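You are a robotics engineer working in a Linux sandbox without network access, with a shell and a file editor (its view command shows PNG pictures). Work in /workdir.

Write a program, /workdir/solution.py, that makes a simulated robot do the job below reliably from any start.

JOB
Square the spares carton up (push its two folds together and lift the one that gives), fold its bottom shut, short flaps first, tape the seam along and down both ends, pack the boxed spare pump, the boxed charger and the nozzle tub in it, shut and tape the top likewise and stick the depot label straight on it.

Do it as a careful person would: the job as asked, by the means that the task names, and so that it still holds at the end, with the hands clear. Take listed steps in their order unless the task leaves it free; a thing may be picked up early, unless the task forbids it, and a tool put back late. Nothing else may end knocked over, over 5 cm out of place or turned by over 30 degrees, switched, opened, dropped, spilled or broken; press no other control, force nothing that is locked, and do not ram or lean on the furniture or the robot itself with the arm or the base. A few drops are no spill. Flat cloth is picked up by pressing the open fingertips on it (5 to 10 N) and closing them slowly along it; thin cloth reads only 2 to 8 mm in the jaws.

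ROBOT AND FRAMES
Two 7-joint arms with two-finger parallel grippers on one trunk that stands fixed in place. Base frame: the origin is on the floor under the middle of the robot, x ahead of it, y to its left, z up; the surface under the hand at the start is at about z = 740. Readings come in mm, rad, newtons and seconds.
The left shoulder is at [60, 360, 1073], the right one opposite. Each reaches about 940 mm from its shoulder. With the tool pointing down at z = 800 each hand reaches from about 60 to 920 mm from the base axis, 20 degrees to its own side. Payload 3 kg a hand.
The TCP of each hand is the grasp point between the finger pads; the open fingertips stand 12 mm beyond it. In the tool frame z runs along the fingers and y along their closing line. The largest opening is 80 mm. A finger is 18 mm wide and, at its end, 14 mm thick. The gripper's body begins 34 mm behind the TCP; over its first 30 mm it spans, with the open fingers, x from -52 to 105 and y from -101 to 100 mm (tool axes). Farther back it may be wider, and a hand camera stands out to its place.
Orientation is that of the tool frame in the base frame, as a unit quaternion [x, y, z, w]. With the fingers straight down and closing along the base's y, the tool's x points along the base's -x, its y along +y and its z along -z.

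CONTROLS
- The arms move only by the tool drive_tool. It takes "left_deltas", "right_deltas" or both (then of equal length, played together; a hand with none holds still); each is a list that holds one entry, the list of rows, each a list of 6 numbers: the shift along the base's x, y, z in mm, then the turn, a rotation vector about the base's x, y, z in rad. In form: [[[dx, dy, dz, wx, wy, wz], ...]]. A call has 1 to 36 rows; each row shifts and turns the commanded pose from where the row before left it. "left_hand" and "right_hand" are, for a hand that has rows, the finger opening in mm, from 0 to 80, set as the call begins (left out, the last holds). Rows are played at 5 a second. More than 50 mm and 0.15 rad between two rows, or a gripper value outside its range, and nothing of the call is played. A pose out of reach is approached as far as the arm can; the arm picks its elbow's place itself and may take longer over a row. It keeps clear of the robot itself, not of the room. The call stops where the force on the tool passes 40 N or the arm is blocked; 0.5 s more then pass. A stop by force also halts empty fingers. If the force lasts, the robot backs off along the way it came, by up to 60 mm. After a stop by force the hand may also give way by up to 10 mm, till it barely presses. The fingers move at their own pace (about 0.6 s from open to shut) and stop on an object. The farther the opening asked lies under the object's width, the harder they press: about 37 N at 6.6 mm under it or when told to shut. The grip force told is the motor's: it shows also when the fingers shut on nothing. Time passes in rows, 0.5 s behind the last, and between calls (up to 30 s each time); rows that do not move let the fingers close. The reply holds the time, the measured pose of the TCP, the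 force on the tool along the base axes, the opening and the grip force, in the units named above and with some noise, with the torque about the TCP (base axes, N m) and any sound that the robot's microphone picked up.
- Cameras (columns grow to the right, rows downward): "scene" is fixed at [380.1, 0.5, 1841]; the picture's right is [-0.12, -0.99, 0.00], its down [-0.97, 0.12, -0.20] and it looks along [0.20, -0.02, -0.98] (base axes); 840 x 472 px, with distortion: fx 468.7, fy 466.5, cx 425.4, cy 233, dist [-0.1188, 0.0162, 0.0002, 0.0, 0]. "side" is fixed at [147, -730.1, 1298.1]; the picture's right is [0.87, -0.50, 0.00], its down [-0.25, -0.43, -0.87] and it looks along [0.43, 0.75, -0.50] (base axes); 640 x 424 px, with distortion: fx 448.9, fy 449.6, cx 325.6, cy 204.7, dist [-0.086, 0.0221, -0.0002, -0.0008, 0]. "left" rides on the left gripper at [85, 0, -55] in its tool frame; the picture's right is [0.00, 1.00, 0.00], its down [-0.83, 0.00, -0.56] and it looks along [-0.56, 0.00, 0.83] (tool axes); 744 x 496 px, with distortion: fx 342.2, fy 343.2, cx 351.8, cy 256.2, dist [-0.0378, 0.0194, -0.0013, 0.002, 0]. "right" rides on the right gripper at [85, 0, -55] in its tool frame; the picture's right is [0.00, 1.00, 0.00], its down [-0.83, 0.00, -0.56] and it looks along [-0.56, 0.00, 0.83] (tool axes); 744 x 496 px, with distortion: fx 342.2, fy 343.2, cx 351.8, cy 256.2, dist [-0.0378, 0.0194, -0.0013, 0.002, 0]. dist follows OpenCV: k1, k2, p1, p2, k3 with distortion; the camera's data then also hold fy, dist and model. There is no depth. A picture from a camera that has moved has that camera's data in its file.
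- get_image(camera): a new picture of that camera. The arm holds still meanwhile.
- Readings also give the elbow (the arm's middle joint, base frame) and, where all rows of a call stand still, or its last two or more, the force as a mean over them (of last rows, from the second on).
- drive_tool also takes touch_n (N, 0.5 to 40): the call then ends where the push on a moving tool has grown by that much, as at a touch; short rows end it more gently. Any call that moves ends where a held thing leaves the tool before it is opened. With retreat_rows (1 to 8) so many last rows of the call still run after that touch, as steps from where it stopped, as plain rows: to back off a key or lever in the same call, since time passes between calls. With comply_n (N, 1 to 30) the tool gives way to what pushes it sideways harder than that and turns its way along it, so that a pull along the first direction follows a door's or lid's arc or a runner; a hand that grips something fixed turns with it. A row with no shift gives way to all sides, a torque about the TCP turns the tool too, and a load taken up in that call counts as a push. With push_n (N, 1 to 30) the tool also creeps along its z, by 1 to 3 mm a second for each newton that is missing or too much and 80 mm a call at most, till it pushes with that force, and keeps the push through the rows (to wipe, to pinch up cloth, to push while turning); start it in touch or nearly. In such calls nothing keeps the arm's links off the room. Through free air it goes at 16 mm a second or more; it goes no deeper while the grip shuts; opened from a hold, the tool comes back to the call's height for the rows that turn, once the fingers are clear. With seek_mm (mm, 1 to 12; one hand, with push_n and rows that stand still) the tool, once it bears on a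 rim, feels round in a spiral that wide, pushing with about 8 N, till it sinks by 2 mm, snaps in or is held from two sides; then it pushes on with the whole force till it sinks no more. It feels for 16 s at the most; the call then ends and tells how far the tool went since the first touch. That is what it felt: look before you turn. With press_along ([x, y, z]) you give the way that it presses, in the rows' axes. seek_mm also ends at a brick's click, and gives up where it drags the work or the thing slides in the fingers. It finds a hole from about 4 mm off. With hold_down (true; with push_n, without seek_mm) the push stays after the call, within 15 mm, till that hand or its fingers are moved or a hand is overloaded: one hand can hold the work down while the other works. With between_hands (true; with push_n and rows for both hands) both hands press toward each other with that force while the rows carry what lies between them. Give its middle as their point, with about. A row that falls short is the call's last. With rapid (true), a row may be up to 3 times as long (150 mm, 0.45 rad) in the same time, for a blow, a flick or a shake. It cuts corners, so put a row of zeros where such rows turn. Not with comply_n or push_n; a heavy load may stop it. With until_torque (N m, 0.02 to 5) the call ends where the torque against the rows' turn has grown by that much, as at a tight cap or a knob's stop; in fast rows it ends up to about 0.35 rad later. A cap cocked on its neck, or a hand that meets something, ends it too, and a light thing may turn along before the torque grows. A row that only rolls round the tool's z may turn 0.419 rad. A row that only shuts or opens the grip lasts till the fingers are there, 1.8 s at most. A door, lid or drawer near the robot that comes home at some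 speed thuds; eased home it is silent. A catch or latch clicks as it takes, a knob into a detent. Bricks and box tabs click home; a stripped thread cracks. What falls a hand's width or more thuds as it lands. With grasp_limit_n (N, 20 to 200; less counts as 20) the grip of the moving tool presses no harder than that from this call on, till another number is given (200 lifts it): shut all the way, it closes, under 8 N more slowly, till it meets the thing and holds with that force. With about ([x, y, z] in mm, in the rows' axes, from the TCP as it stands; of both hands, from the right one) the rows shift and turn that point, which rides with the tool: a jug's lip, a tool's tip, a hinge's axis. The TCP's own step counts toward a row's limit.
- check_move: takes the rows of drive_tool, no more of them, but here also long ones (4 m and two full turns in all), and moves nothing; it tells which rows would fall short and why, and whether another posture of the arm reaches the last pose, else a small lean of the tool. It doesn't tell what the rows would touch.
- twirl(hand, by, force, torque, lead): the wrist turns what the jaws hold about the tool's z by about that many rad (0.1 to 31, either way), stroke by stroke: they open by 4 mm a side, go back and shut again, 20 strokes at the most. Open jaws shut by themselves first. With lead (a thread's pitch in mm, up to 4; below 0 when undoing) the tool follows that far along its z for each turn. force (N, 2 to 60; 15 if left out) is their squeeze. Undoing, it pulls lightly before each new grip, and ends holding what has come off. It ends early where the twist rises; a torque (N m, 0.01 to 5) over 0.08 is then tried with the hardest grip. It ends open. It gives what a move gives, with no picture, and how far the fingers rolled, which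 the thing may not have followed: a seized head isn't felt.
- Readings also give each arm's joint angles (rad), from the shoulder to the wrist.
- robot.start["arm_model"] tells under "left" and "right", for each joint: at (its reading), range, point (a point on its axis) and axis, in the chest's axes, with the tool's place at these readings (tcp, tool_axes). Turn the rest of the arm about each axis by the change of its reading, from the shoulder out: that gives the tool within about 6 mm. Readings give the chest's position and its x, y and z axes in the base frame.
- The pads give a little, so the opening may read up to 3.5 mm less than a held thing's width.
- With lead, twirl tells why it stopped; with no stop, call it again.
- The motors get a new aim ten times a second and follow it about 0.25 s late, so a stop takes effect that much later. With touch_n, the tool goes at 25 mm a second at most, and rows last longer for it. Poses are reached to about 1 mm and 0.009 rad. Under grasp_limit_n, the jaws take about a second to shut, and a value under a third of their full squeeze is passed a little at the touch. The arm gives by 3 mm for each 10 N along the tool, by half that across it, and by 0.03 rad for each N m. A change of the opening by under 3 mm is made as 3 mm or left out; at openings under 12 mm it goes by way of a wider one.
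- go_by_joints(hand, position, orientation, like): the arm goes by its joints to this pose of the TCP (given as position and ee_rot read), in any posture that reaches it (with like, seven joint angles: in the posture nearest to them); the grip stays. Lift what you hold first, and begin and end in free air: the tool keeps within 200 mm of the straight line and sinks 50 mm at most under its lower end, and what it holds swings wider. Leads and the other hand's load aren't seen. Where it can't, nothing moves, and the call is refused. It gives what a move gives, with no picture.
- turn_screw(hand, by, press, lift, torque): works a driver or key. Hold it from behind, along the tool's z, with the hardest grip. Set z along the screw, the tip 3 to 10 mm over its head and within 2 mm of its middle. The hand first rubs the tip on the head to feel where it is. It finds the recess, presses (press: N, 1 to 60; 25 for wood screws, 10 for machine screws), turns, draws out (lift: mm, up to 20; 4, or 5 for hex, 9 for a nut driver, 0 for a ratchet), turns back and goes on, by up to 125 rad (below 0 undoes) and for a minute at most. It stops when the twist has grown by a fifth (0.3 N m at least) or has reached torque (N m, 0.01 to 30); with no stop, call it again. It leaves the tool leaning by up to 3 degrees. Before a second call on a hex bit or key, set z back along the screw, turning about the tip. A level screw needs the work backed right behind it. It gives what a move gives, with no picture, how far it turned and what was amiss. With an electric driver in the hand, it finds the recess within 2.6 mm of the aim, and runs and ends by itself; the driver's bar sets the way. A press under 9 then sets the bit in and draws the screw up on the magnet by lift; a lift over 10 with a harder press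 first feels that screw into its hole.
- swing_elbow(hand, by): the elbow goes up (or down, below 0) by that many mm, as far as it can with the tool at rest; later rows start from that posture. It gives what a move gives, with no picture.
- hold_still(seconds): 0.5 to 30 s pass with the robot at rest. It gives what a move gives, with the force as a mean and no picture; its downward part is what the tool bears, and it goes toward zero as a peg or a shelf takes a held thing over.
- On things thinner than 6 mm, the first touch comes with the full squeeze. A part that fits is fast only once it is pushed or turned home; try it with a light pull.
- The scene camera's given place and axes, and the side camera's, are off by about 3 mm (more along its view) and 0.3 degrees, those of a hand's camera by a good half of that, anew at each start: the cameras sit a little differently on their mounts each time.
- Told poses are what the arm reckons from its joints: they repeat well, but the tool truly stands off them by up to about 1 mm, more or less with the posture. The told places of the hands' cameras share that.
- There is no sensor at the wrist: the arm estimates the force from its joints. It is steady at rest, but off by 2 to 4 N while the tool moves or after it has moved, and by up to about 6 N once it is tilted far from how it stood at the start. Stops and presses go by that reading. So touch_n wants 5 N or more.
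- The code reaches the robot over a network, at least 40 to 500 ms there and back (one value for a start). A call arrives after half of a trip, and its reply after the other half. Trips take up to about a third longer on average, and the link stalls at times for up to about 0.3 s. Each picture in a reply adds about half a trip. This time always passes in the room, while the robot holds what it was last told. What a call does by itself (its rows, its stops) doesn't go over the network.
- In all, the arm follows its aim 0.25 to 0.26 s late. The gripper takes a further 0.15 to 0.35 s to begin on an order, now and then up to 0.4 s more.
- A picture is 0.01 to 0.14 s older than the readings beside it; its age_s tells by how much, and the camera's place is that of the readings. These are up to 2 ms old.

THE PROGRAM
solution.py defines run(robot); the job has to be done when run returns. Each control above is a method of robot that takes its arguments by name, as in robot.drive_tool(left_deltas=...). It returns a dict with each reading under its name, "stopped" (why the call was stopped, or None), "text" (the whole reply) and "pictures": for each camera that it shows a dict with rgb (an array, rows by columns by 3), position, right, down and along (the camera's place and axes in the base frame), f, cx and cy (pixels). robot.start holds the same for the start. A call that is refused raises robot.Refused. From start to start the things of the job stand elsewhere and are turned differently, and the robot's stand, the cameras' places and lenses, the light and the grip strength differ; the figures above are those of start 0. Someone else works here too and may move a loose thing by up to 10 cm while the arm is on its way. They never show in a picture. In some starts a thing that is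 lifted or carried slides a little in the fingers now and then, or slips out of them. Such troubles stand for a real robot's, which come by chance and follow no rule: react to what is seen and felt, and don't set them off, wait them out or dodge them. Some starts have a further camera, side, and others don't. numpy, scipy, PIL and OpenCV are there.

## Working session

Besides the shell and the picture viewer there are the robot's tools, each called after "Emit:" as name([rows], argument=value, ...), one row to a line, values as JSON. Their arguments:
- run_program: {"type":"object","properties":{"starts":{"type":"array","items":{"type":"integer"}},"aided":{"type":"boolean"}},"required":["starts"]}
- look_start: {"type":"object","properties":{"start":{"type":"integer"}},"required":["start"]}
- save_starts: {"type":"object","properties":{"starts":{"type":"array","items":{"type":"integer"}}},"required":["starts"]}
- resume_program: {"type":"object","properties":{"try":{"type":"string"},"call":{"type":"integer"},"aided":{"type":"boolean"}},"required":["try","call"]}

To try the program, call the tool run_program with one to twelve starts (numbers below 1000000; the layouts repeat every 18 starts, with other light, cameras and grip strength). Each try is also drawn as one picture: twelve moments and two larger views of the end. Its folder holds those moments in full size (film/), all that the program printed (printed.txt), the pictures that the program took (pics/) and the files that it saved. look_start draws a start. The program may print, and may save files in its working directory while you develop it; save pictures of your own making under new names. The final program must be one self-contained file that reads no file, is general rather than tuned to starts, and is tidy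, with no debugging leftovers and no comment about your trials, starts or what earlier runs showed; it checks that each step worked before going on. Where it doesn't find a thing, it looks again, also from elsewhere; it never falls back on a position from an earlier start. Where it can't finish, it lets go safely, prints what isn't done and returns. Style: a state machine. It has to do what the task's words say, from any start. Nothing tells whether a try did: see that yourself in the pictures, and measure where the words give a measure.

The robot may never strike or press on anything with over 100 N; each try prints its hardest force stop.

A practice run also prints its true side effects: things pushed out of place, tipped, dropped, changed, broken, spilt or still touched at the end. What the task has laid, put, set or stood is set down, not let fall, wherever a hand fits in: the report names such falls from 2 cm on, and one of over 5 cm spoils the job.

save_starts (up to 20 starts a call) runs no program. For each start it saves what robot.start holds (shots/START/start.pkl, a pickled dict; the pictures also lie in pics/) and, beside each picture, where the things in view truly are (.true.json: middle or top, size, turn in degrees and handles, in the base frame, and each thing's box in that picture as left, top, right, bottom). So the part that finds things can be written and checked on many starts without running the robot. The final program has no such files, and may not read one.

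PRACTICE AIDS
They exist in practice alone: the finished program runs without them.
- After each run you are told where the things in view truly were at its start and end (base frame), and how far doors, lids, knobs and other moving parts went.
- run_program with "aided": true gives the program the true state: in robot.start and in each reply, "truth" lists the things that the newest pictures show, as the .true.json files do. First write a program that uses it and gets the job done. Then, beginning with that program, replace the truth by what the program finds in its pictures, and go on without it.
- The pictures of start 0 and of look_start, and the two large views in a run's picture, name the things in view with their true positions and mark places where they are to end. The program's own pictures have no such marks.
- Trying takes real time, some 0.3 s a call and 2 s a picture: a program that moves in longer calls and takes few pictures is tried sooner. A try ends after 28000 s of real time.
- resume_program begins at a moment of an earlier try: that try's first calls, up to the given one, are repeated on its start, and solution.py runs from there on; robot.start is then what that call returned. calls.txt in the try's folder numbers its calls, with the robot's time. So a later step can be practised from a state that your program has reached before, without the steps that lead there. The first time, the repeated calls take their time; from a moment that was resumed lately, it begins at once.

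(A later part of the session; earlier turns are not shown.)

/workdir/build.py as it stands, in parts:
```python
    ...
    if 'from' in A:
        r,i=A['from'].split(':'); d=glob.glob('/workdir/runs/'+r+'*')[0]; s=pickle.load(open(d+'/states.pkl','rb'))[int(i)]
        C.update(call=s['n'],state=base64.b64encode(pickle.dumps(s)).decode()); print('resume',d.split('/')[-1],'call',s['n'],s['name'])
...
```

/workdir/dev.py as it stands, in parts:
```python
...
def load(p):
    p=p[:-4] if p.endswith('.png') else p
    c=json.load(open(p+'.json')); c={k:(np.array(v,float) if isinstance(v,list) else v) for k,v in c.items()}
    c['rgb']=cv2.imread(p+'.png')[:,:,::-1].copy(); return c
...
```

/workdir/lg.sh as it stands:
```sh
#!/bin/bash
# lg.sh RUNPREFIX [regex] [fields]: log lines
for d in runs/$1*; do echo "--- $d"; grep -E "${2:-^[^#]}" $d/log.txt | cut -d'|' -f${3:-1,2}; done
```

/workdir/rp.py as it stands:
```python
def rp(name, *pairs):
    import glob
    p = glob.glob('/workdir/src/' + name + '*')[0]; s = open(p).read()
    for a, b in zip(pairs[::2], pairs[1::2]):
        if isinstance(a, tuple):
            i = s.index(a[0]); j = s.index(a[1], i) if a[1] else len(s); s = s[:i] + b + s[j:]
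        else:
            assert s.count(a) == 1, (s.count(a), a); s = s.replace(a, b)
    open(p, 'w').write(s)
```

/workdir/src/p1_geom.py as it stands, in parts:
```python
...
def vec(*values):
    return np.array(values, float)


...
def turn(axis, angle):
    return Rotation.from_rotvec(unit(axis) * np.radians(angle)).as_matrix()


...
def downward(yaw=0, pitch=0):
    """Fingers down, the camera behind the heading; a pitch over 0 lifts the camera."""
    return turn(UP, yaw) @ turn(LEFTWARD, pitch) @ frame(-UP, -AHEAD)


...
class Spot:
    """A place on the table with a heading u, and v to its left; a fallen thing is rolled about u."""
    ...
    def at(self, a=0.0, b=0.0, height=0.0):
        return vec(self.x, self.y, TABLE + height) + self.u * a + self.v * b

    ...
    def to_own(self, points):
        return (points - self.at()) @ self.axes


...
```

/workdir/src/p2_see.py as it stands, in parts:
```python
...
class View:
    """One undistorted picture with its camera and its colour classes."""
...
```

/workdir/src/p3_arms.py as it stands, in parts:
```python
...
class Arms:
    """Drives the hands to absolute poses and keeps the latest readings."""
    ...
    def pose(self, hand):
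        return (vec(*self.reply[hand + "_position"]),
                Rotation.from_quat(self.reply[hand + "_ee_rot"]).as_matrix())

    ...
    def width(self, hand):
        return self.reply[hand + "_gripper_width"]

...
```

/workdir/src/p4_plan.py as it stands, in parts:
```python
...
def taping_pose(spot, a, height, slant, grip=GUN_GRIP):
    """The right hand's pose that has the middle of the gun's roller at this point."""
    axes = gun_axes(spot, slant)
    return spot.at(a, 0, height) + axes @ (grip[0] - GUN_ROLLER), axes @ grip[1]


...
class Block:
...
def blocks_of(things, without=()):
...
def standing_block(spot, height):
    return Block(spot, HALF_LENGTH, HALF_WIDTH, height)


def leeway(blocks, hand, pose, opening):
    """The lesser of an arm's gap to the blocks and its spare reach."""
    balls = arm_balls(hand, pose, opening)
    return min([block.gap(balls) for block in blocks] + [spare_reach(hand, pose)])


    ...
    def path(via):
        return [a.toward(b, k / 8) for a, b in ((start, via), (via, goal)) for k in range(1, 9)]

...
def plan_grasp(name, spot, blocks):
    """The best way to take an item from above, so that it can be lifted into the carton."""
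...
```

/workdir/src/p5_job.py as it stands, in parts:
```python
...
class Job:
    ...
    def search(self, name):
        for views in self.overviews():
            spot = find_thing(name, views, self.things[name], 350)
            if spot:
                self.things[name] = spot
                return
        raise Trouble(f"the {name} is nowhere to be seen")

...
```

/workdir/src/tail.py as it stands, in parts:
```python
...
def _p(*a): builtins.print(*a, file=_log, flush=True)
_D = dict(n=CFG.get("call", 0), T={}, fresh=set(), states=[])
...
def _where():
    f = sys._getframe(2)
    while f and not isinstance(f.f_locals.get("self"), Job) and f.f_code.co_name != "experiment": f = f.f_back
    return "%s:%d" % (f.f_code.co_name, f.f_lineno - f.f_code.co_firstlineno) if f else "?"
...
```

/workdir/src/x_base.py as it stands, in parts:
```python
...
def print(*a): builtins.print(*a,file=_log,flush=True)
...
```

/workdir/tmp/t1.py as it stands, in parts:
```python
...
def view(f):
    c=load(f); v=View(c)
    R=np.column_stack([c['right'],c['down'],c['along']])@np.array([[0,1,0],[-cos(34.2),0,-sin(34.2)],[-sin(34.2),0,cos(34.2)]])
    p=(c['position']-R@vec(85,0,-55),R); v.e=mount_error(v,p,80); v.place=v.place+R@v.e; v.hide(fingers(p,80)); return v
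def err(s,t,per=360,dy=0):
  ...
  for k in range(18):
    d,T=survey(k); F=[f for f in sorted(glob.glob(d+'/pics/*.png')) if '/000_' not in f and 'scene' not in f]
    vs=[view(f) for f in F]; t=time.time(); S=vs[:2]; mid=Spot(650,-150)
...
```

View /workdir/runs/069_start45/film.png

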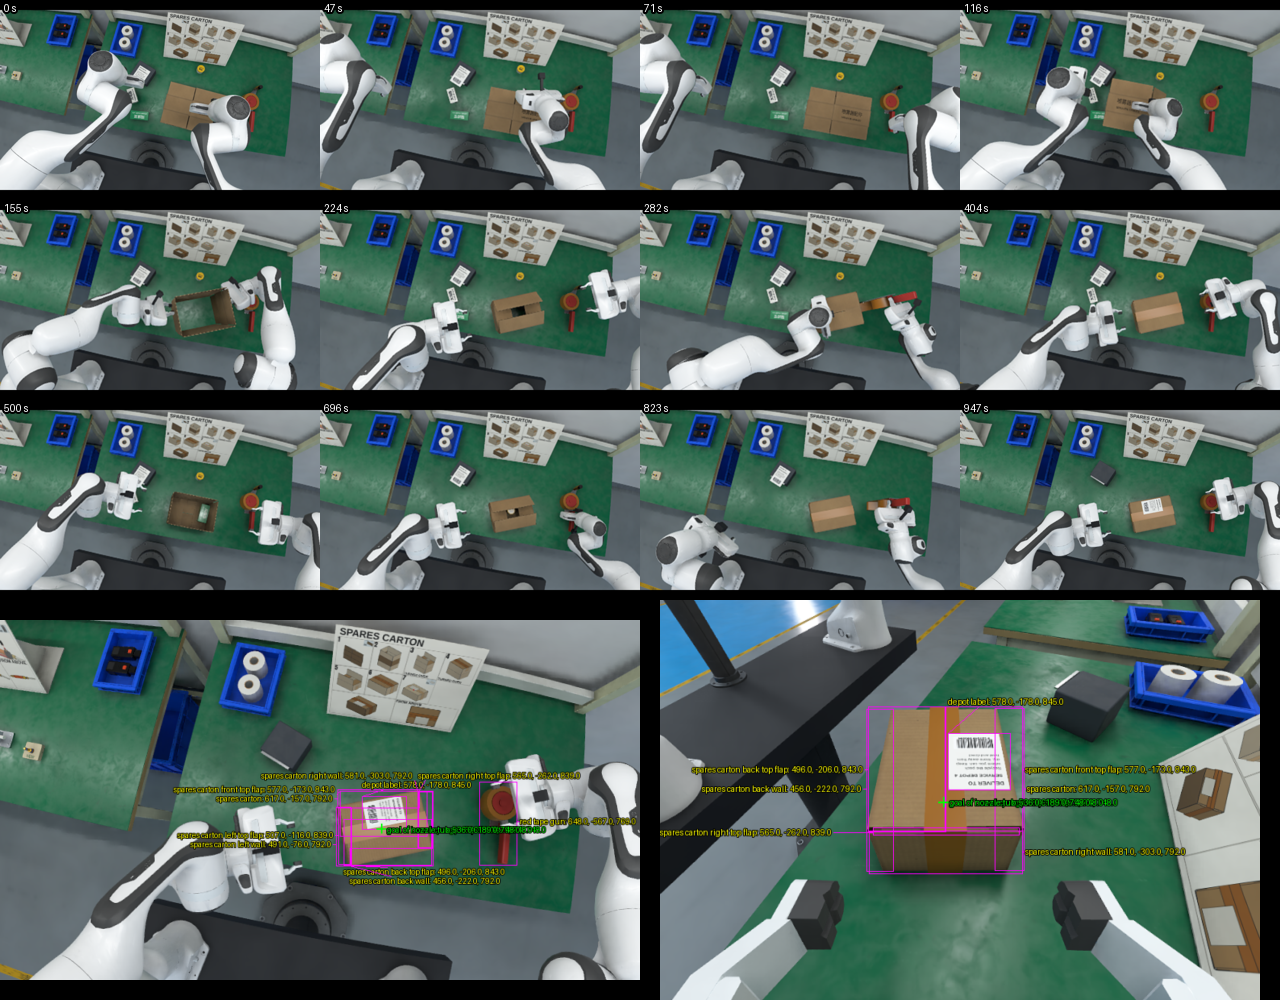

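```bash
cd /workdir && cat > tmp/c6.py <<'E'
import sys; sys.path.insert(0,'/workdir'); sys.path.insert(0,'/workdir/tmp')
from t1 import *
ims=[]
for f in ('069_start46/pics/178_left','069_start48/pics/262_right'):
    v=View(load('runs/'+f+'.png')); im=v.rgb[:,:,::-1].astype(np.uint8).copy(); m=np.dstack([v.grey,v.green,v.brown]).astype(np.uint8)*200
    ims.append(np.hstack([im,m]))
cv2.imwrite('tmp/m.png',cv2.resize(np.vstack(ims),None,fx=.7,fy=.7))
E
python3 tmp/c6.py; ./lg.sh 069_start50 '.' 1,4 | grep -E "take_gun|TROUBLE|restore|shift|flip|topple|handling|find_thing gun" | sed -E 's/ L\([^R]*R/ R/; s/(pump|charger|tub|label)\([^)]*\) y-?[0-9]+ t[0-9]+ ?//g' | cut -c1-150 | head -50
```

```text
  > find_thing gun S(587.7,-607.7,9.6) 1.1s
== 8 take_gun call 85 grip 0.0
  > find_thing gun S(589.0,-608.1,10.2) ('(589,-606,769)', 10.0, 0) 0.4s
#89 224s take_gun:10 R(549,-631,816) f(-1,0,-1) w50.0 | gun(589,-606,769) y10 t0
#90 226s take_gun:11 R(548,-631,767) f(0,0,0) w50.0 | gun(589,-606,769) y10 t0
#91 228s take_gun:12 R(548,-632,766) f(0,0,0) w22.0 g(1,2,0) | gun(589,-606,769) y10 t0
#92 229s take_gun:12 R(548,-632,766) f(-1,0,0) w22.0 g(1,2,0) | gun(589,-606,769) y10 t0
#93 230s take_gun:14 R(548,-632,786) f(-1,0,-6) w22.0 g(0,2,0) | gun(589,-607,789) y10 t0
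#94 233s take_gun:15 R(567,-644,896) f(0,0,-1) w0.0 heard: thud | gun(584,-605,773) y45 t2
!TROUBLE take_gun the gun slipped out of the right hand
  > find_thing gun S(584.4,-605.5,44.8) ('(585,-605,769)', 45.0, 0) 1.0s
== 11 restore_gun call 111 grip 0.0
  > plan_gun_shift  G(right (556,-656,766) gap 181 yaw 44) 0.0s
  > find_thing gun S(585.0,-606.5,45.4) ('(585,-605,769)', 45.0, 0) 0.5s
#116 278s shift_gun:4 R(557,-657,767) f(0,0,1) w60.0 | gun(585,-605,769) y45 t0
#117 279s handling_gun:3 R(556,-657,767) f(0,0,0) w22.0 g(9,2,16) | gun(584,-605,769) y45 t0
#118 280s handling_gun:3 R(556,-657,767) f(-1,1,2) w22.0 g(9,2,16) | gun(584,-605,769) y45 t0
#119 285s shift_gun:6 R(536,-633,769) f(-1,0,6) w22.0 g(13,2,14) | gun(592,-605,769) y10 t0
#120 287s handling_gun:8 R(536,-633,769) f(0,0,1) w60.0 | gun(592,-605,769) y10 t0
#121 288s handling_gun:8 R(536,-633,769) f(0,0,0) w60.0 | gun(592,-605,769) y10 t0
#122 290s shift_gun:8 R(537,-632,1016) f(0,1,-2) w60.0 | gun(592,-605,769) y10 t0
!TROUBLE check_tape no strip runs along the seam and down both ends yet
== 15 take_gun call 142 grip 0.1
  > find_thing gun S(592.7,-606.3,10.7) ('(592,-605,769)', 10.0, 0) 0.3s
#146 330s take_gun:10 R(552,-629,815) f(0,0,0) w50.0 | gun(592,-605,769) y10 t0
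#147 332s take_gun:11 R(552,-630,767) f(0,0,0) w50.0 | gun(592,-605,769) y10 t0
#148 334s take_gun:12 R(552,-630,766) f(0,0,0) w22.0 g(0,3,0) | gun(592,-604,769) y11 t0
#149 335s take_gun:12 R(552,-629,766) f(0,0,0) w22.0 g(0,2,0) | gun(592,-604,769) y11 t0
#150 336s take_gun:14 R(552,-630,786) f(-1,0,-6) w22.0 g(0,2,0) | gun(592,-605,789) y11 t0
#151 344s take_gun:15 R(509,-550,1054) f(0,-1,0) w0.0 heard: thud | 
!TROUBLE take_gun the gun slipped out of the right hand
  > find_thing gun None ('(592,-605,789)', 11.0, 0) 0.9s
  > find_thing gun None ('(592,-605,789)', 11.0, 0) 0.9s
  > find_thing gun None ('(592,-605,789)', 11.0, 0) 1.0s
  > find_thing gun None ('(592,-605,789)', 11.0, 0) 0.8s
!TROUBLE recover the gun is nowhere to be seen
  > find_thing gun None ('(592,-605,789)', 11.0, 0) 1.0s
  > find_thing gun None ('(592,-605,789)', 11.0, 0) 0.9s
  > find_thing gun None ('(592,-605,789)', 11.0, 0) 0.9s
  > find_thing gun None ('(592,-605,789)', 11.0, 0) 0.8s
!TROUBLE recover the gun is nowhere to be seen
  > find_thing gun None ('(592,-605,789)', 11.0, 0) 0.9s
  > find_thing gun None ('(592,-605,789)', 11.0, 0) 0.8s
  > find_thing gun None ('(592,-605,789)', 11.0, 0) 0.8s
  > find_thing gun None ('(592,-605,789)', 11.0, 0) 0.9s
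!TROUBLE recover the gun is nowhere to be seen
  > find_thing gun None ('(592,-605,789)', 11.0, 0) 0.9s
  > find_thing gun None ('(592,-605,789)', 11.0, 0) 0.8s
  > find_thing gun None ('(592,-605,789)', 11.0, 0) 0.9s
  > find_thing gun None ('(592,-605,789)', 11.0, 0) 0.9sTraceback (most recent call last):
  File "/workdir/tmp/c6.py", line 5, in <module>
    v=View(load('runs/'+f+'.png')); im=v.rgb[:,:,::-1].astype(np.uint8).copy(); m=np.dstack([v.grey,v.green,v.brown]).astype(np.uint8)*200
           ~~~~^^^^^^^^^^^^^^^^^^
  File "/workdir/dev.py", line 4, in load
    c=json.load(open(p+'.json')); c={k:(np.array(v,float) if isinstance(v,list) else v) for k,v in c.items()}
                ~~~~^^^^^^^^^^^
FileNotFoundError: [Errno 2] No such file or directory: 'runs/069_start46/pics/178_left.json'
```

View /workdir/tmp/m.png

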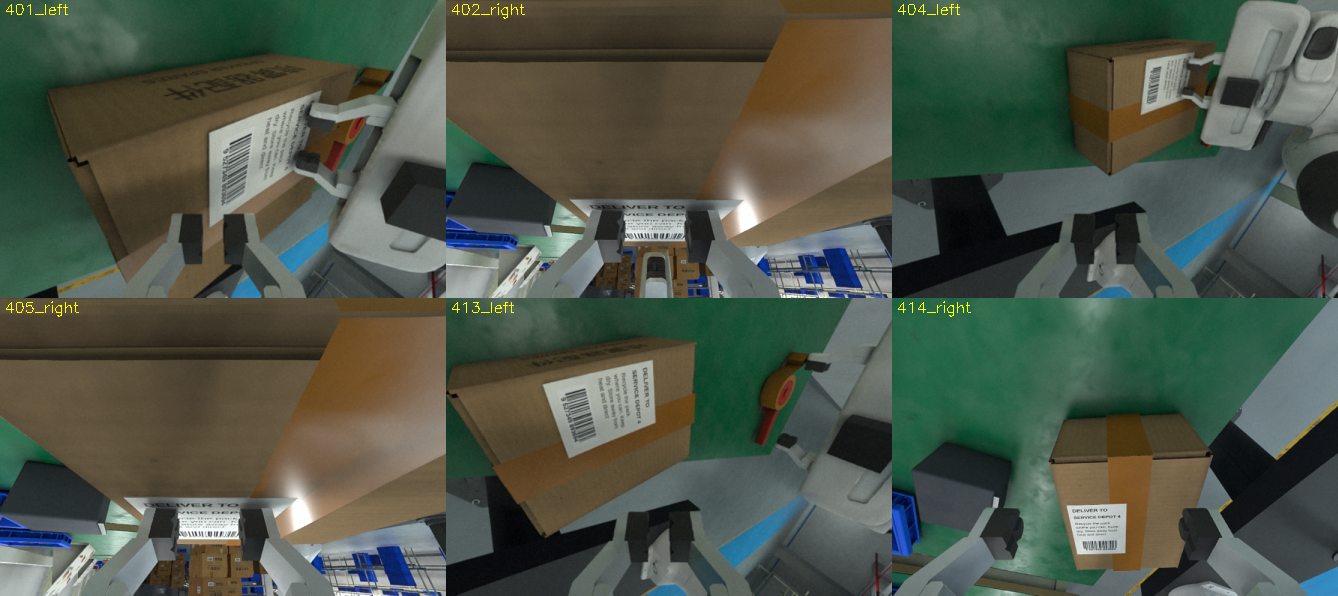

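```bash
cd /workdir; ls runs/069_start46/pics | grep -E "^1[78].*png" | tr '\n' ' '; sed -i 's/178_left/179_left/' tmp/c6.py && python3 tmp/c6.py && echo ok
```

```text
186_left.png 187_right.png Traceback (most recent call last):
  File "/workdir/tmp/c6.py", line 5, in <module>
    v=View(load('runs/'+f+'.png')); im=v.rgb[:,:,::-1].astype(np.uint8).copy(); m=np.dstack([v.grey,v.green,v.brown]).astype(np.uint8)*200
           ~~~~^^^^^^^^^^^^^^^^^^
  File "/workdir/dev.py", line 4, in load
    c=json.load(open(p+'.json')); c={k:(np.array(v,float) if isinstance(v,list) else v) for k,v in c.items()}
                ~~~~^^^^^^^^^^^
FileNotFoundError: [Errno 2] No such file or directory: 'runs/069_start46/pics/179_left.json'
```

View /workdir/tmp/m.png

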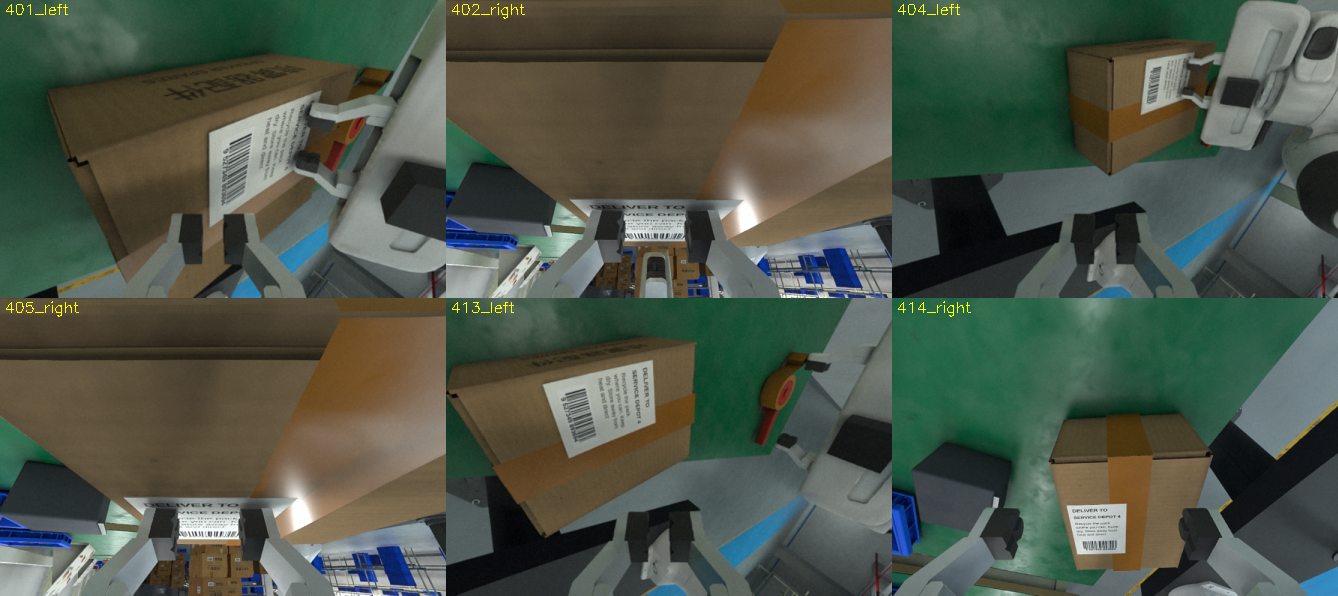

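```bash
cd /workdir && python3 - <<'E'
from rp import rp
rp('tail','''def _show(v):''','''_look = Arms.look
def _look2(self, hand):
    v = _look(self, hand); p = dict(_D["pic"]); p["position"] = v.place
    p["rgb"] = cv2.imencode(".jpg", np.ascontiguousarray(p["rgb"], np.uint8), [cv2.IMWRITE_JPEG_QUALITY, 93])[1]; p["clear"] = cv2.imencode(".png", v.clear)[1]
    p["pose"] = self.pose(hand); p["width"] = self.width(hand)
    with open("views%d.pkl" % (_D["n"] // 100), "ab") as f: pickle.dump((_D["n"], hand, _where(), p), f)
    return v
Arms.look = _look2
def _show(v):''','''            if name in ("get_image", "check_move"): return r''','''            if name == "get_image": _D["pic"] = r["pictures"][kw["camera"]]
            if name in ("get_image", "check_move"): return r''','''_p("  >", name, key''','''_p("  >%d" % _D["n"], name, key''')
E
cat > vw.py <<'E'
import sys,glob,pickle,time
exec(''.join(open(f).read() for f in sorted(glob.glob('/workdir/src/p[1-5]_*.py'))))
def raw(run):
    out={}
    for fn in sorted(glob.glob('/workdir/runs/'+run+'/views*.pkl')):
        f=open(fn,'rb')
        while True:
            try: n,h,w,p=pickle.load(f)
            except EOFError: break
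            out[n]=dict(p,hand=h,where=w)
    return out
def mk(p):
    v=View(dict(p,rgb=cv2.imdecode(p['rgb'],1))); v.clear=cv2.imdecode(p['clear'],0); v.pose=p['pose']; return v
def V(run,n): return mk(raw(run)[n])
def states(run): return pickle.load(open('/workdir/runs/'+run+'/states.pkl','rb'))
def show(vs,cols=3,scale=.6,out='/workdir/tmp/m.png'):
    ims=[cv2.resize((v if isinstance(v,np.ndarray) else v.rgb[:,:,::-1]).astype(np.uint8),None,fx=scale,fy=scale,interpolation=cv2.INTER_AREA) for v in vs]
    cols=min(cols,len(ims)); ims+=[ims[0]*0]*(-len(ims)%cols); cv2.imwrite(out,np.vstack([np.hstack(ims[i:i+cols]) for i in range(0,len(ims),cols)]))
if __name__=='__main__':
    R=raw(sys.argv[1]); show([mk(R[int(n)]) for n in sys.argv[2:]])
E
cat > tmp/c6.py <<'E'
import sys; sys.path.insert(0,'/workdir'); sys.path.insert(0,'/workdir/tmp')
from t1 import *
import pickle
for d in sorted(glob.glob('runs/069*')):
    S=pickle.load(open(d+'/states.pkl','rb')); S.append(dict(n=9999,name=''))
    for i,s in enumerate(S[:-1]):
        if 'pack' not in s['name']: continue
        C=Spot(*s['job']['carton'][1:])
        for f in sorted(glob.glob(d+'/pics/*.png')):
            n=int(f.split('/')[-1].split('_')[0])
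            if not(s['n']<n<=S[i+1]['n']) or 'scene' in f or 'side' in f: continue
            c=load(f); o=C.to_own(vec(*c['position']))
            if abs(o[0])<15 and abs(o[1]+60)<20: print(f[9:-4].replace('/pics',''),s['name'],end='; ')
E
python3 tmp/c6.py; grep -h -B1 "fit_standing" runs/069*/log.txt | grep -A1 "pack:16" | grep fit_standing | cut -c23-110
```

```text
start45/210_left pack; start45/224_left pack; start45/241_left pack; start46/216_left pack; start46/236_left repack; start46/277_left repack; start48/222_left repack; start48/291_right pack; start48/324_left pack; start49/248_left repack; start49/264_left pack; start51/346_left pack; start52/198_left pack; start52/212_left pack; start52/228_left pack; start53/231_left pack; start53/245_left pack; start53/261_left pack; n S(539.3,-170.6,-89.9) [-1.   2.6 44.3] ('(625,-171,792)', -90.0, 90) 0.3s
n S(540.2,-176.7,-90.4) [-0.9  2.9 34.9] ('(627,-178,792)', -91.0, 90) 0.3s
n S(541.8,-178.9,-91.3) [-0.9  2.6 22.1] ('(628,-180,792)', -91.0, 90) 0.4s
n None ('(630,-156,792)', -81.0, 90) 0.4s
n None ('(630,-156,792)', -81.0, 90) 0.5s
n None ('(630,-156,792)', -81.0, 90) 0.4s
n None ('(630,-156,792)', -81.0, 90) 0.4s
n S(547.5,-201.0,-80.4) [-1.1  2.  34.3] ('(632,-185,792)', -81.0, 90) 0.5s
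n S(529.5,-245.5,-90.5) [-0.3  1.3 39.9] ('(615,-245,792)', -91.0, 90) 0.4s
n S(530.1,-245.9,-90.5) [-0.4  1.6 23.8] ('(616,-245,792)', -91.0, 90) 0.4s
n S(528.7,-169.6,-90.6) [-1.3  3.2 42.3] ('(615,-170,792)', -90.0, 90) 0.6s
n S(529.0,-170.3,-90.7) [-1.4  3.3 41.3] ('(615,-171,792)', -90.0, 90) 0.4s
n S(528.6,-171.0,-90.2) [-0.4  1.6 25. ] ('(615,-171,792)', -90.0, 90) 0.4s
n S(582.4,-200.9,-90.3) [ 0.   2.1 37.1] ('(668,-200,792)', -90.0, 90) 0.4s
n S(530.2,-170.2,-90.1) [-0.7  2.8 44.3] ('(616,-170,792)', -90.0, 90) 0.4s
n S(530.1,-171.9,-90.1) [-0.7  3.  35.2] ('(616,-172,792)', -90.0, 90) 0.3s
n S(530.6,-173.9,-90.2) [-1.2  2.9 23.7] ('(616,-172,792)', -90.0, 90) 0.4s
n S(563.4,-170.7,-68.6) [-0.6  2.2 41.4] ('(642,-138,792)', -69.0, 90) 0.5s
n S(565.7,-173.0,-69.3) [-0.7  2.4 37.9] ('(645,-141,792)', -69.0, 90) 0.4s
n S(565.7,-173.8,-69.2) [-1.5  2.6 21.8] ('(645,-141,792)', -69.0, 90) 0.4s
```

```bash
cd /workdir && cat > tmp/c7.py <<'E'
import sys; sys.path.insert(0,'/workdir')
from vw import *
from dev import load
vs=[View(load('runs/069_'+f.replace('/','/pics/')+'.png')) for f in ('start46/216_left','start48/291_right','start48/324_left')]
show(vs+[np.dstack([v.grey,v.green,v.brown]).astype(np.uint8)*200 for v in vs],3,.55)
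E
python3 tmp/c7.py
```

```text
(no output)
```

View /workdir/tmp/m.png

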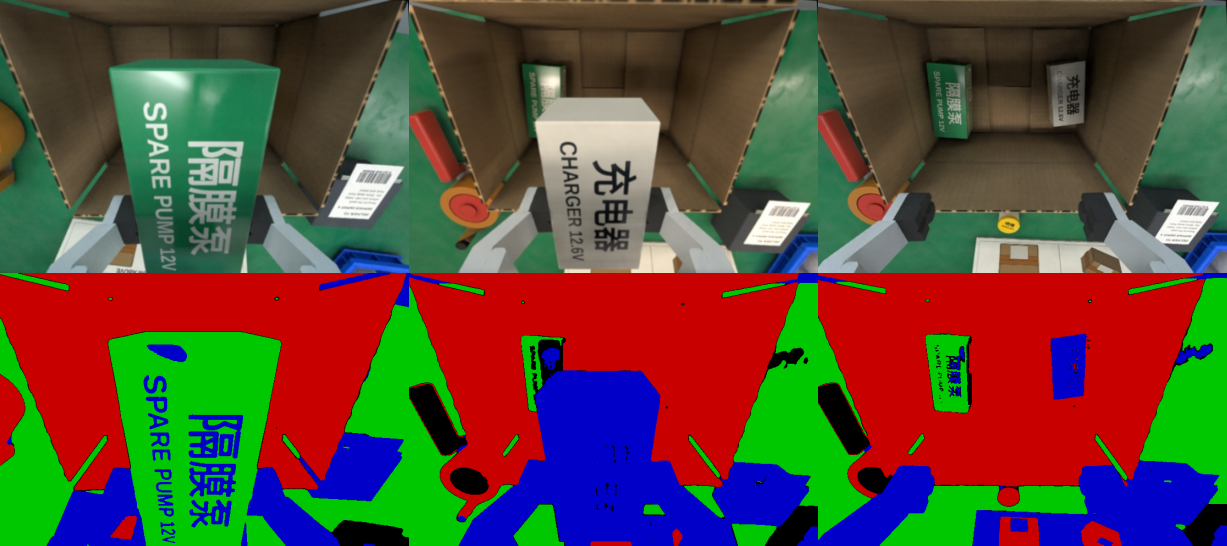

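```bash
cd /workdir && cat > ctx.sh <<'E'
#!/bin/bash
# ctx.sh RUN PATTERN BEFORE HAND(L|R|B) [things regex]: compact context of a trouble
python3 - "$@" <<'P'
import sys,re,glob
run,pat,nb,h=sys.argv[1:5]; th=sys.argv[5] if sys.argv[5:] else 'NONE'
L=open(glob.glob('/workdir/runs/'+run+'*')[0]+'/log.txt').read().splitlines()
i=next(k for k,l in enumerate(L) if re.search(pat,l)); nb=int(nb)
for l in (L[max(0,i-nb):i+1] if nb>0 else L[i:i-nb]):
    if l[0]!='#': print(l[:170]); continue
    a,c,q,t=l.split('|'); qs=[x.replace(' ','') for x in re.findall(r'\[.*?\]',q)]
    if h=='L': a=re.sub(r'R\(.*? w[\d.]+','',a); qs=qs[:1]
    if h=='R': a=re.sub(r'L\(.*? w[\d.]+','',a,1); qs=qs[1:]
    print(re.sub(' +',' ',' '.join([a]+qs*('q' in th)+[c]*('C' in th)+re.findall(r'(?:%s)\(.*? t\d+'%th,t))))
P
E
chmod +x ctx.sh; ./ctx.sh 069_start49 'TROUBLE arrange' 10 L C; ./ctx.sh 069_start53 'TROUBLE arrange' 10 L C | grep '>'; ./ctx.sh 069_start49 'TROUBLE pack' 7 L 'q|pump'; ./ctx.sh 069_start49 'TROUBLE take_label' 5 L q; ./ctx.sh 069_start51 'TROUBLE tape' 6 R 'q|gun|C'; ./ctx.sh 069_start51 'TROUBLE return_gun' 7 R 'q|gun'
```

```text
== 1 arrange call 4 grip 0.0
#5 21s sight_lying:1 L(515,1,910) f(0,0,2) w79.9 C(603,-125,742) y-55 t0 lw=2 
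  > fit_lying carton S(603.5,-126.0,-55.2) 2.57 ('(603,-125,742)', -55.0, 0) 0.2s
  > plan_flat  S(598.0,-121.1,-83.5) S(598.0,-120.8,-85.7) S(598.0,-120.4,-87.8) S(598.0,-120.0,-90.0) 2.3s
#8 26s arrange:9 L(593,-109,778) f(0,0,2) w79.9 C(603,-125,742) y-55 t0 lw=2 
#9 28s arrange:10 L(593,-108,764) f(-5,3,12) w79.5 C(603,-126,742) y-55 t0 lw=2 
#10 35s arrange:11 L(601,-98,763) f(1,3,8) w79.9 C(621,-124,742) y-73 t0 lw=2 
#11 37s arrange:13 L(599,-99,873) f(0,0,1) w79.9 C(621,-124,742) y-73 t0 lw=2 
#12 38s sight_lying:1 L(598,32,910) f(0,-2,2) w79.9 C(621,-124,742) y-73 t0 lw=2 
  > fit_lying carton S(621.2,-124.3,-73.1) 2.17 ('(621,-124,742)', -73.0, 0) 0.2s
!TROUBLE arrange the flat carton did not follow the fingers
  > fit_lying carton S(654.7,-129.7,-66.0) 2.09 ('(654,-130,742)', -66.0, 0) 0.1s
  > plan_flat  S(544.4,-162.4,-85.5) S(536.2,-165.0,-87.0) S(528.1,-167.5,-88.5) S(520.0,-170.0,-90.0) 2.6s
  > fit_lying carton S(553.0,-175.4,-95.4) 1.82 ('(552,-176,742)', -96.0, 0) 0.1s
#225 547s set_down:6 L(546,-149,782) f(0,2,4) w49.2 [0.85,0.96,-0.06,1.31,0.09,1.05,0.76] pump(544,-264,770) y0 t0
#226 548s stow:5 L(547,-149,781) f(0,2,3) w62.2 [0.85,0.97,-0.06,1.3,0.09,1.05,0.76] pump(544,-264,770) y0 t0
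#227 550s stow:5 L(547,-149,781) f(0,2,3) w62.2 [0.85,0.97,-0.06,1.3,0.09,1.05,0.76] pump(544,-264,770) y0 t0
#228 551s stow:6 L(546,-155,810) f(0,0,0) w62.2 [0.85,0.93,-0.06,1.3,0.08,1.1,0.76] pump(544,-264,770) y0 t0
#229 553s stow:8 L(546,-185,810) f(0,3,2) w0.0 [0.83,0.95,-0.02,1.26,0.13,1.02,0.74] pump(544,-264,770) y0 t0
#230 557s stow:9 L(548,-170,794) f(3,-16,27) w0.0 [0.82,0.94,-0.02,1.35,0.13,0.94,0.71] pump(544,-264,770) y0 t0
#231 559s stow:12 L(549,-171,798) f(1,0,4) w30.0 [0.82,0.93,-0.02,1.35,0.13,0.94,0.71] pump(544,-264,770) y0 t0
!TROUBLE pack the left hand fell short by 27 mm
  > fit_standing carton S(557.0,-170.2,-68.2) [83.7 90.  86. ] ('(638,-139,792)', -68.0, 90) 0.4s
  > tape_cover  [0.8 0.8 0.7 0.7 0.7 0.8 0.8] 0.0s
== 31 place call 367 grip 0.0
  > plan_standing  S(557.0,-170.2,-68.2) 1.9s
== 32 take_label call 367 grip 0.0
!TROUBLE take_label go_by_joints was refused: it found no way there; nothing moved
#119 284s tape:16 R(539,77,1047) f(1,0,2) w21.8 g(-2,2,0) [0.64,0.26,0.34,2.14,-1.94,1.19,-1.9] C(499,-199,876) y-79 t90 bbf=90 fbf=90 lbf=90 lw=89 rbf=90 gun(545,32,1045) y-79 t90
#120 292s tape:21 R(539,77,1047) f(0,0,2) w21.8 g(-1,2,0) [0.64,0.26,0.34,2.14,-1.93,1.19,-1.9] C(499,-199,876) y-79 t90 bbf=90 fbf=90 lbf=90 lw=89 rbf=90 gun(545,31,1045) y-79 t90
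#121 294s tape:23 R(539,77,1047) f(2,0,1) w21.8 g(-2,1,0) [0.64,0.26,0.34,2.14,-1.94,1.19,-1.9] C(500,-199,876) y-79 t90 bbf=90 fbf=90 lbf=90 lw=89 rbf=90 gun(545,32,1045) y-79 t90
#122 297s end_strip:4 R(535,97,1048) f(0,0,-3) w22.1 g(-1,2,1) [0.33,0.36,0.72,2.1,-1.98,1.31,-1.94] C(501,-199,876) y-79 t90 bbf=90 fbf=90 lbf=90 lw=89 rbf=90 gun(540,51,1045) y-79 t90
#123 299s tape:27 R(528,135,1008) f(0,0,-3) w22.1 g(-1,1,0) [0.21,0.61,0.94,2.01,-2.1,1.46,-1.84] C(501,-199,876) y-79 t90 bbf=90 fbf=90 lbf=90 lw=89 rbf=90 gun(533,91,997) y-79 t90
#124 306s tape:28 R(528,135,1008) f(1,-1,-3) w22.1 g(-1,2,0) [0.21,0.61,0.94,2.01,-2.1,1.46,-1.84] C(501,-199,876) y-79 t90 bbf=90 fbf=90 lbf=90 lw=89 gun(534,90,997) y-80 t90
!TROUBLE tape the right hand fell short by 17 mm
#201 472s end_strip:10 R(544,48,1030) f(-2,4,-2) w22.1 g(-1,0,0) [-0.37,0.67,1.37,2.27,-2.26,1.44,-1.72] gun(549,7,1009) y-79 t90
#202 473s end_strip:10 R(546,37,1036) f(-1,6,-2) w22.1 g(-1,1,-1) heard: snap [-0.5,0.96,1.52,2.32,-2.44,1.59,-1.82] gun(551,-2,1013) y-79 t90
#203 475s tape:27 R(534,101,1018) f(0,0,-4) w22.1 g(-1,1,0) [-0.2,0.96,1.37,2.16,-2.41,1.7,-1.95] gun(539,58,1003) y-79 t90
#204 482s tape:28 R(534,101,1018) f(-1,0,-3) w22.1 g(-1,1,0) [-0.2,0.96,1.37,2.16,-2.41,1.7,-1.95] gun(540,58,1003) y-79 t90
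== 17 return_gun call 204 grip 38.5
#205 490s return_gun:9 R(638,-441,1088) f(0,1,1) w0.0 heard: thud [-1.78,1.49,1.61,2.34,-2.4,0.45,-2.08] gun(626,-427,824) y104 t90
!STOP stopped in row 34 (right hand): the held thing left the tool; the commanded pose is now the measured one
!TROUBLE return_gun the gun slipped out of the right hand<stdin>:9: DeprecationWarning: 'count' is passed as positional argument
<stdin>:9: DeprecationWarning: 'count' is passed as positional argument
```

```bash
cd /workdir && sed -i "s/,'',a,1)/,'',a,count=1)/" ctx.sh; ./ctx.sh 069_start51 'TROUBLE tape' 8 B 'q' | head -6; ./ctx.sh 069_start51 'TROUBLE return_gun' 26 B 'q' | grep -E "tape:(14|16|21|23)|end_strip:4"; ./ctx.sh 069_start51 '== .* restore_gun' -40 R 'gun' | grep -vE "handling|park|hover" | head -16;  ./ctx.sh 069_start49 'TROUBLE pack' 8 L 'charger|C' | sed 's/ bbf.*rbf=[0-9]*//'
```

```text
#117 275s tape:13 L(502,249,1193) f(-2,-1,1) w79.9 R(599,-240,1127) f(0,0,4) w22.1 g(-2,2,0) [0.15,-0.38,0.02,2.17,0.2,1.28,-1.26] [-1.64,0.88,1.91,2.5,-2.46,0.7,-1.57]
#118 283s tape:14 L(503,248,1193) f(-2,0,1) w79.9 R(539,76,1047) f(0,-1,1) w21.8 g(-2,2,0) heard: rip, rip, rip, rip, rip [0.15,-0.38,0.02,2.17,0.19,1.28,-1.26] [-0.05,0.49,1.11,2.16,-2.12,1.45,-2.0]
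#119 284s tape:16 L(503,249,1193) f(-1,1,0) w79.9 R(539,77,1047) f(1,0,2) w21.8 g(-2,2,0) [0.15,-0.38,0.02,2.17,0.2,1.28,-1.26] [0.64,0.26,0.34,2.14,-1.94,1.19,-1.9]
#120 292s tape:21 L(580,-183,964) f(-2,0,1) w79.9 R(539,77,1047) f(0,0,2) w21.8 g(-1,2,0) [0.63,0.93,0.32,0.92,-0.24,1.45,0.21] [0.64,0.26,0.34,2.14,-1.93,1.19,-1.9]
#121 294s tape:23 L(581,-182,941) f(-4,3,12) w79.9 R(539,77,1047) f(2,0,1) w21.8 g(-2,1,0) [0.49,1.0,0.59,0.96,-0.46,1.43,0.29] [0.64,0.26,0.34,2.14,-1.94,1.19,-1.9]
#122 297s end_strip:4 L(581,-182,941) f(-3,2,13) w79.9 R(535,97,1048) f(0,0,-3) w22.1 g(-1,2,1) [0.49,1.0,0.59,0.96,-0.46,1.43,0.29] [0.33,0.36,0.72,2.1,-1.98,1.31,-1.94]
#188 444s tape:14 L(502,249,1192) f(-1,1,1) w79.9 R(539,77,1047) f(1,1,2) w21.8 g(-1,2,-1) heard: rip, rip, rip, rip, rip [0.0,-0.38,0.15,2.17,0.25,1.29,-1.3] [-0.07,0.51,1.14,2.17,-2.13,1.46,-2.01]
#189 445s tape:16 L(502,249,1192) f(-4,-1,0) w79.9 R(539,77,1047) f(1,0,2) w21.8 g(-1,2,0) [0.0,-0.38,0.15,2.17,0.25,1.29,-1.3] [0.41,0.29,0.59,2.14,-1.97,1.24,-1.92]
#190 453s tape:21 L(582,-181,963) f(-1,1,0) w79.9 R(539,77,1047) f(-1,0,1) w21.8 g(-1,2,-1) [0.57,0.96,0.45,0.91,-0.34,1.47,0.25] [0.41,0.29,0.59,2.14,-1.97,1.24,-1.92]
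#191 454s tape:23 L(583,-181,941) f(-4,3,13) w79.9 R(539,77,1047) f(0,0,1) w21.8 g(-1,2,0) [0.52,0.99,0.54,0.94,-0.42,1.44,0.28] [0.41,0.29,0.59,2.14,-1.97,1.24,-1.92]
#192 458s end_strip:4 L(584,-181,941) f(-2,3,14) w79.9 R(534,103,1032) f(0,2,-3) w22.1 g(-1,2,0) [0.52,0.99,0.54,0.95,-0.42,1.43,0.28] [-0.07,0.71,1.21,2.12,-2.23,1.6,-2.03]
== 20 restore_gun call 237 grip 0.0
  > plan_gun_shift  G(right (659,-552,766) gap 139 yaw 103) 0.0s
  > find_thing gun S(645.3,-505.9,103.8 roll -90) ('(645,-504,789)', 104.0, 90) 0.7s
#242 557s topple_gun:4 R(640,-471,922) f(-1,1,-1) w0.0 gun(727,-487,769) y71 t0
#243 558s topple_gun:4 R(636,-472,940) f(-2,2,-1) w0.0 gun(727,-487,769) y71 t0
  > plan_gun_shift  G(right (742,-540,766) gap 82 yaw 103) 0.0s
  > find_thing gun S(728.2,-487.0,71.6) ('(727,-487,769)', 71.0, 0) 0.4s
#248 564s raise_hand:3 R(742,-540,1086) f(-1,2,-1) w76.3 gun(727,-487,769) y71 t0
  > plan_gun_shift  G(right (725,-545,766) gap 97 yaw 71) 0.0s
  > find_thing gun S(727.8,-487.4,72.0) ('(727,-487,769)', 71.0, 0) 0.4s
#253 571s shift_gun:4 R(725,-544,767) f(-3,0,-1) w60.2 gun(727,-487,769) y71 t0
#256 579s shift_gun:6 R(664,-565,767) f(-2,0,-2) w22.1 g(8,2,15) gun(699,-519,769) y35 t0
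#259 584s shift_gun:8 R(664,-566,1015) f(-1,0,0) w60.0 gun(699,-519,769) y35 t0
== 21 check_tape call 259 grip 0.0
#260 588s sight_standing:4 R(664,-566,1015) f(-2,2,0) w60.0 gun(699,-519,769) y35 t0
#261 592s sight_standing:4 R(692,-426,1090) f(-1,0,2) w60.0 gun(699,-519,769) y35 t0
#224 546s set_down:5 L(546,-149,792) f(0,1,0) w49.2 C(615,-171,792) y-90 t90 charger(530,-149,777) y-180 t3
#225 547s set_down:6 L(546,-149,782) f(0,2,4) w49.2 C(615,-171,792) y-90 t90 charger(530,-149,767) y-180 t3
#226 548s stow:5 L(547,-149,781) f(0,2,3) w62.2 C(615,-171,792) y-90 t90 charger(530,-151,765) y-180 t5
#227 550s stow:5 L(547,-149,781) f(0,2,3) w62.2 C(615,-171,792) y-90 t90 charger(530,-151,765) y-180 t5
#228 551s stow:6 L(546,-155,810) f(0,0,0) w62.2 C(615,-171,792) y-90 t90 charger(530,-151,765) y-180 t5
#229 553s stow:8 L(546,-185,810) f(0,3,2) w0.0 C(615,-171,792) y-90 t90 charger(530,-151,765) y-180 t5
#230 557s stow:9 L(548,-170,794) f(3,-16,27) w0.0 C(615,-171,792) y-90 t90 charger(532,-132,766) y179 t11
#231 559s stow:12 L(549,-171,798) f(1,0,4) w30.0 C(615,-171,792) y-90 t90 charger(532,-122,768) y-179 t10
!TROUBLE pack the left hand fell short by 27 mm
```

```bash
cd /workdir && ./ctx.sh 069_start51 'TROUBLE pack stopped' 12 L 'charger|label' | cut -c1-150; ./ctx.sh 069_start51 'TROUBLE pack the left' 6 L 'q|charger' | cut -c1-170; ./ctx.sh 069_start51 'TROUBLE repack' 3 L 'q' | cut -c1-170; grep -n "label(" runs/069_start51/log.txt | sed -E 's/^[0-9]+:(#[0-9]+ [0-9]+s [a-z_:0-9]+).*(label\([^)]*\) y-?[0-9]+ t[0-9]+).*/\1 \2/' | uniq -f3 | head
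```

```text
#315 701s sight_standing:4 L(584,57,1054) f(-3,-1,-1) w77.8 charger(722,159,759) y67 t0 label(823,128,815) y-81 t0
#316 702s sight_standing:5 L(584,57,1054) f(-3,-1,-1) w77.8 charger(722,159,759) y67 t0 label(823,128,815) y-81 t0
  > fit_standing carton S(583.9,-198.7,-89.6) [-0.9  0.8  2.4] ('(669,-198,792)', -90.0, 90) 0.4s
== 26 place call 318 grip 0.2
  > plan_standing  S(583.9,-198.7,-89.6) 1.3s
== 27 pack call 318 grip 0.2
#319 706s park:1 L(584,57,1054) f(-3,1,1) w77.8 charger(722,159,759) y67 t0 label(823,128,815) y-81 t0
#320 710s hover:3 L(715,141,983) f(-1,0,0) w77.8 charger(722,159,759) y67 t0 label(823,128,815) y-81 t0
#321 711s hover:5 L(715,140,883) f(-2,0,2) w77.8 charger(722,159,759) y67 t0 label(823,128,815) y-81 t0
  > find_thing charger S(721.7,157.3,67.0) ('(722,159,759)', 67.0, 0) 0.8s
#323 714s pack:9 L(718,142,806) f(0,1,1) w77.8 charger(722,159,759) y67 t0 label(825,128,814) y-81 t6
!STOP stopped in row 9 (left hand): the force on the tool passed its limit at 53 N (the readings are from after the stop); the commanded pose is now t
!TROUBLE pack stopped in row 9 (left hand): the force on the tool passed its limit at 53 N (the readings are from after the stop); the commanded pose 
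#344 746s pack:10 L(715,143,772) f(1,1,0) w50.4 [0.48,0.81,-0.16,1.78,-0.05,0.35,-1.53] charger(723,158,759) y68 t0
#345 747s pack:10 L(715,143,772) f(0,1,-1) w50.4 [0.48,0.81,-0.16,1.78,-0.05,0.35,-1.53] charger(723,158,759) y68 t0
#346 750s pack:15 L(715,143,985) f(-1,0,-2) w50.4 [0.51,0.42,-0.19,1.8,-0.08,0.72,-1.56] charger(723,158,972) y68 t0
#347 757s pack:16 L(604,-188,995) f(-2,0,-1) w48.7 [0.83,1.15,-0.25,0.43,0.31,1.68,0.68] charger(588,-188,980) y178 t7
#348 764s pack:14 L(715,143,869) f(-2,1,-1) w48.7 [0.48,0.6,-0.16,1.83,-0.08,0.5,-1.52] charger(723,158,854) y68 t5
#349 766s pack:14 L(716,143,775) f(-2,-1,7) w49.2 [0.48,0.8,-0.16,1.78,-0.06,0.36,-1.52] charger(724,158,760) y68 t4
!TROUBLE pack the left hand fell short by 11 mm
  > fit_standing carton S(583.5,-199.3,-89.6) [-0.1  1.   2.2] ('(669,-198,792)', -90.0, 90) 0.3s
== 32 repack call 364 grip 0.0
#365 787s park:1 L(582,60,1054) f(-4,1,1) w79.9 [-0.04,0.17,0.3,2.16,1.49,1.14,0.87]
!TROUBLE repack go_by_joints was refused: it found no way there; nothing moved
#1 3s overviews:4 label(823,128,815) y-81 t0
#323 714s pack:9 label(825,128,814) y-81 t6
#324 715s clear_hands:6 label(824,128,814) y-81 t5
#328 719s clear_hands:8 label(824,128,814) y-81 t3
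#329 721s raise_hand:3 label(824,128,815) y-81 t0
#343 744s pack:9 label(781,125,793) y-81 t68
```

```bash
cd /workdir && cat > tmp/c8.py <<'E'
import sys; sys.path.insert(0,'/workdir')
from vw import *
np.set_printoptions(precision=1,suppress=True)
S=states('069_start51'); j=S[27]['job']; th={k:Spot(*v[1:]) for k,v in j['things'].items()}; C=Spot(*j['carton'][1:]); print(th,j['edge'])
blocks=blocks_of(th,['charger'])+[standing_block(C,187)]
g=plan_grasp('charger',th['charger'],blocks); print(g.gap,g.yaw,g.pose)
s=th['charger']
for yaw in (67,-113):
  for along in (0,16):
    for rise in (0,5):
      h=replace(s,yaw=yaw); print(yaw,along,rise,[round(leeway(blocks,'left',(h.at(along,0,32+rise),turn(h.u,r)@downward(yaw,8)),o)) for o in (76,64) for r in (-18,-12,0,12,18)])
C=Spot(*[x for x in S if x['name']=='tape'][0]['job']['carton'][1:]); print(taping_pose(C,-195,189-56,125)[0],taping_pose(C,-144,189-16,118)[0])
E
python3 tmp/c8.py; grep -n "^ *12[23] \|^ *203 " runs/069_start51/calls.txt | cut -c1-300
```

```text
{'charger': Spot(x=np.float64(721.3035821405565), y=np.float64(155.31559464567533), yaw=67.0, roll=0), 'gun': Spot(x=700.7610793197111, y=-521.0823622790177, yaw=34.85301660564534, roll=0), 'tub': Spot(x=792.2879085540771, y=-160.39937210083008, yaw=0.0, roll=0), 'label': Spot(x=np.float64(823.5348922202215), y=np.float64(124.38466640397928), yaw=9.5, roll=0), 'board': Spot(x=935.0, y=-200, yaw=0.0, roll=0)} 470.0
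-6.695757327825525 -113.0 (array([715.1, 140.6, 772. ]), array([[ 0.4,  0.9,  0.2],
       [ 0.9, -0.4,  0. ],
       [ 0.1,  0.2, -1. ]]))
67 0 0 [-7, -12, -24, -29, -39, -8, -13, -20, -29, -39]
67 0 5 [-7, -9, -19, -29, -34, -3, -8, -19, -24, -34]
67 16 0 [-10, -12, -17, -29, -39, -7, -10, -13, -29, -39]
67 16 5 [-10, -10, -17, -24, -34, -7, -8, -13, -24, -34]
-113 0 0 [-38, -29, -21, -12, -7, -38, -29, -16, -10, -6]
-113 0 5 [-33, -25, -19, -8, -7, -33, -24, -16, -8, -3]
-113 16 0 [-32, -28, -13, -7, -2, -32, -28, -9, -2, 2]
-113 16 5 [-32, -23, -13, -6, 1, -32, -23, -8, -2, 3]
[ 528.1  135.1 1007.8] [ 534.8  100.2 1030.8]
122:122 296.7 s drive_tool
123:123 299.0 s drive_tool
203:203 475.4 s drive_tool
```

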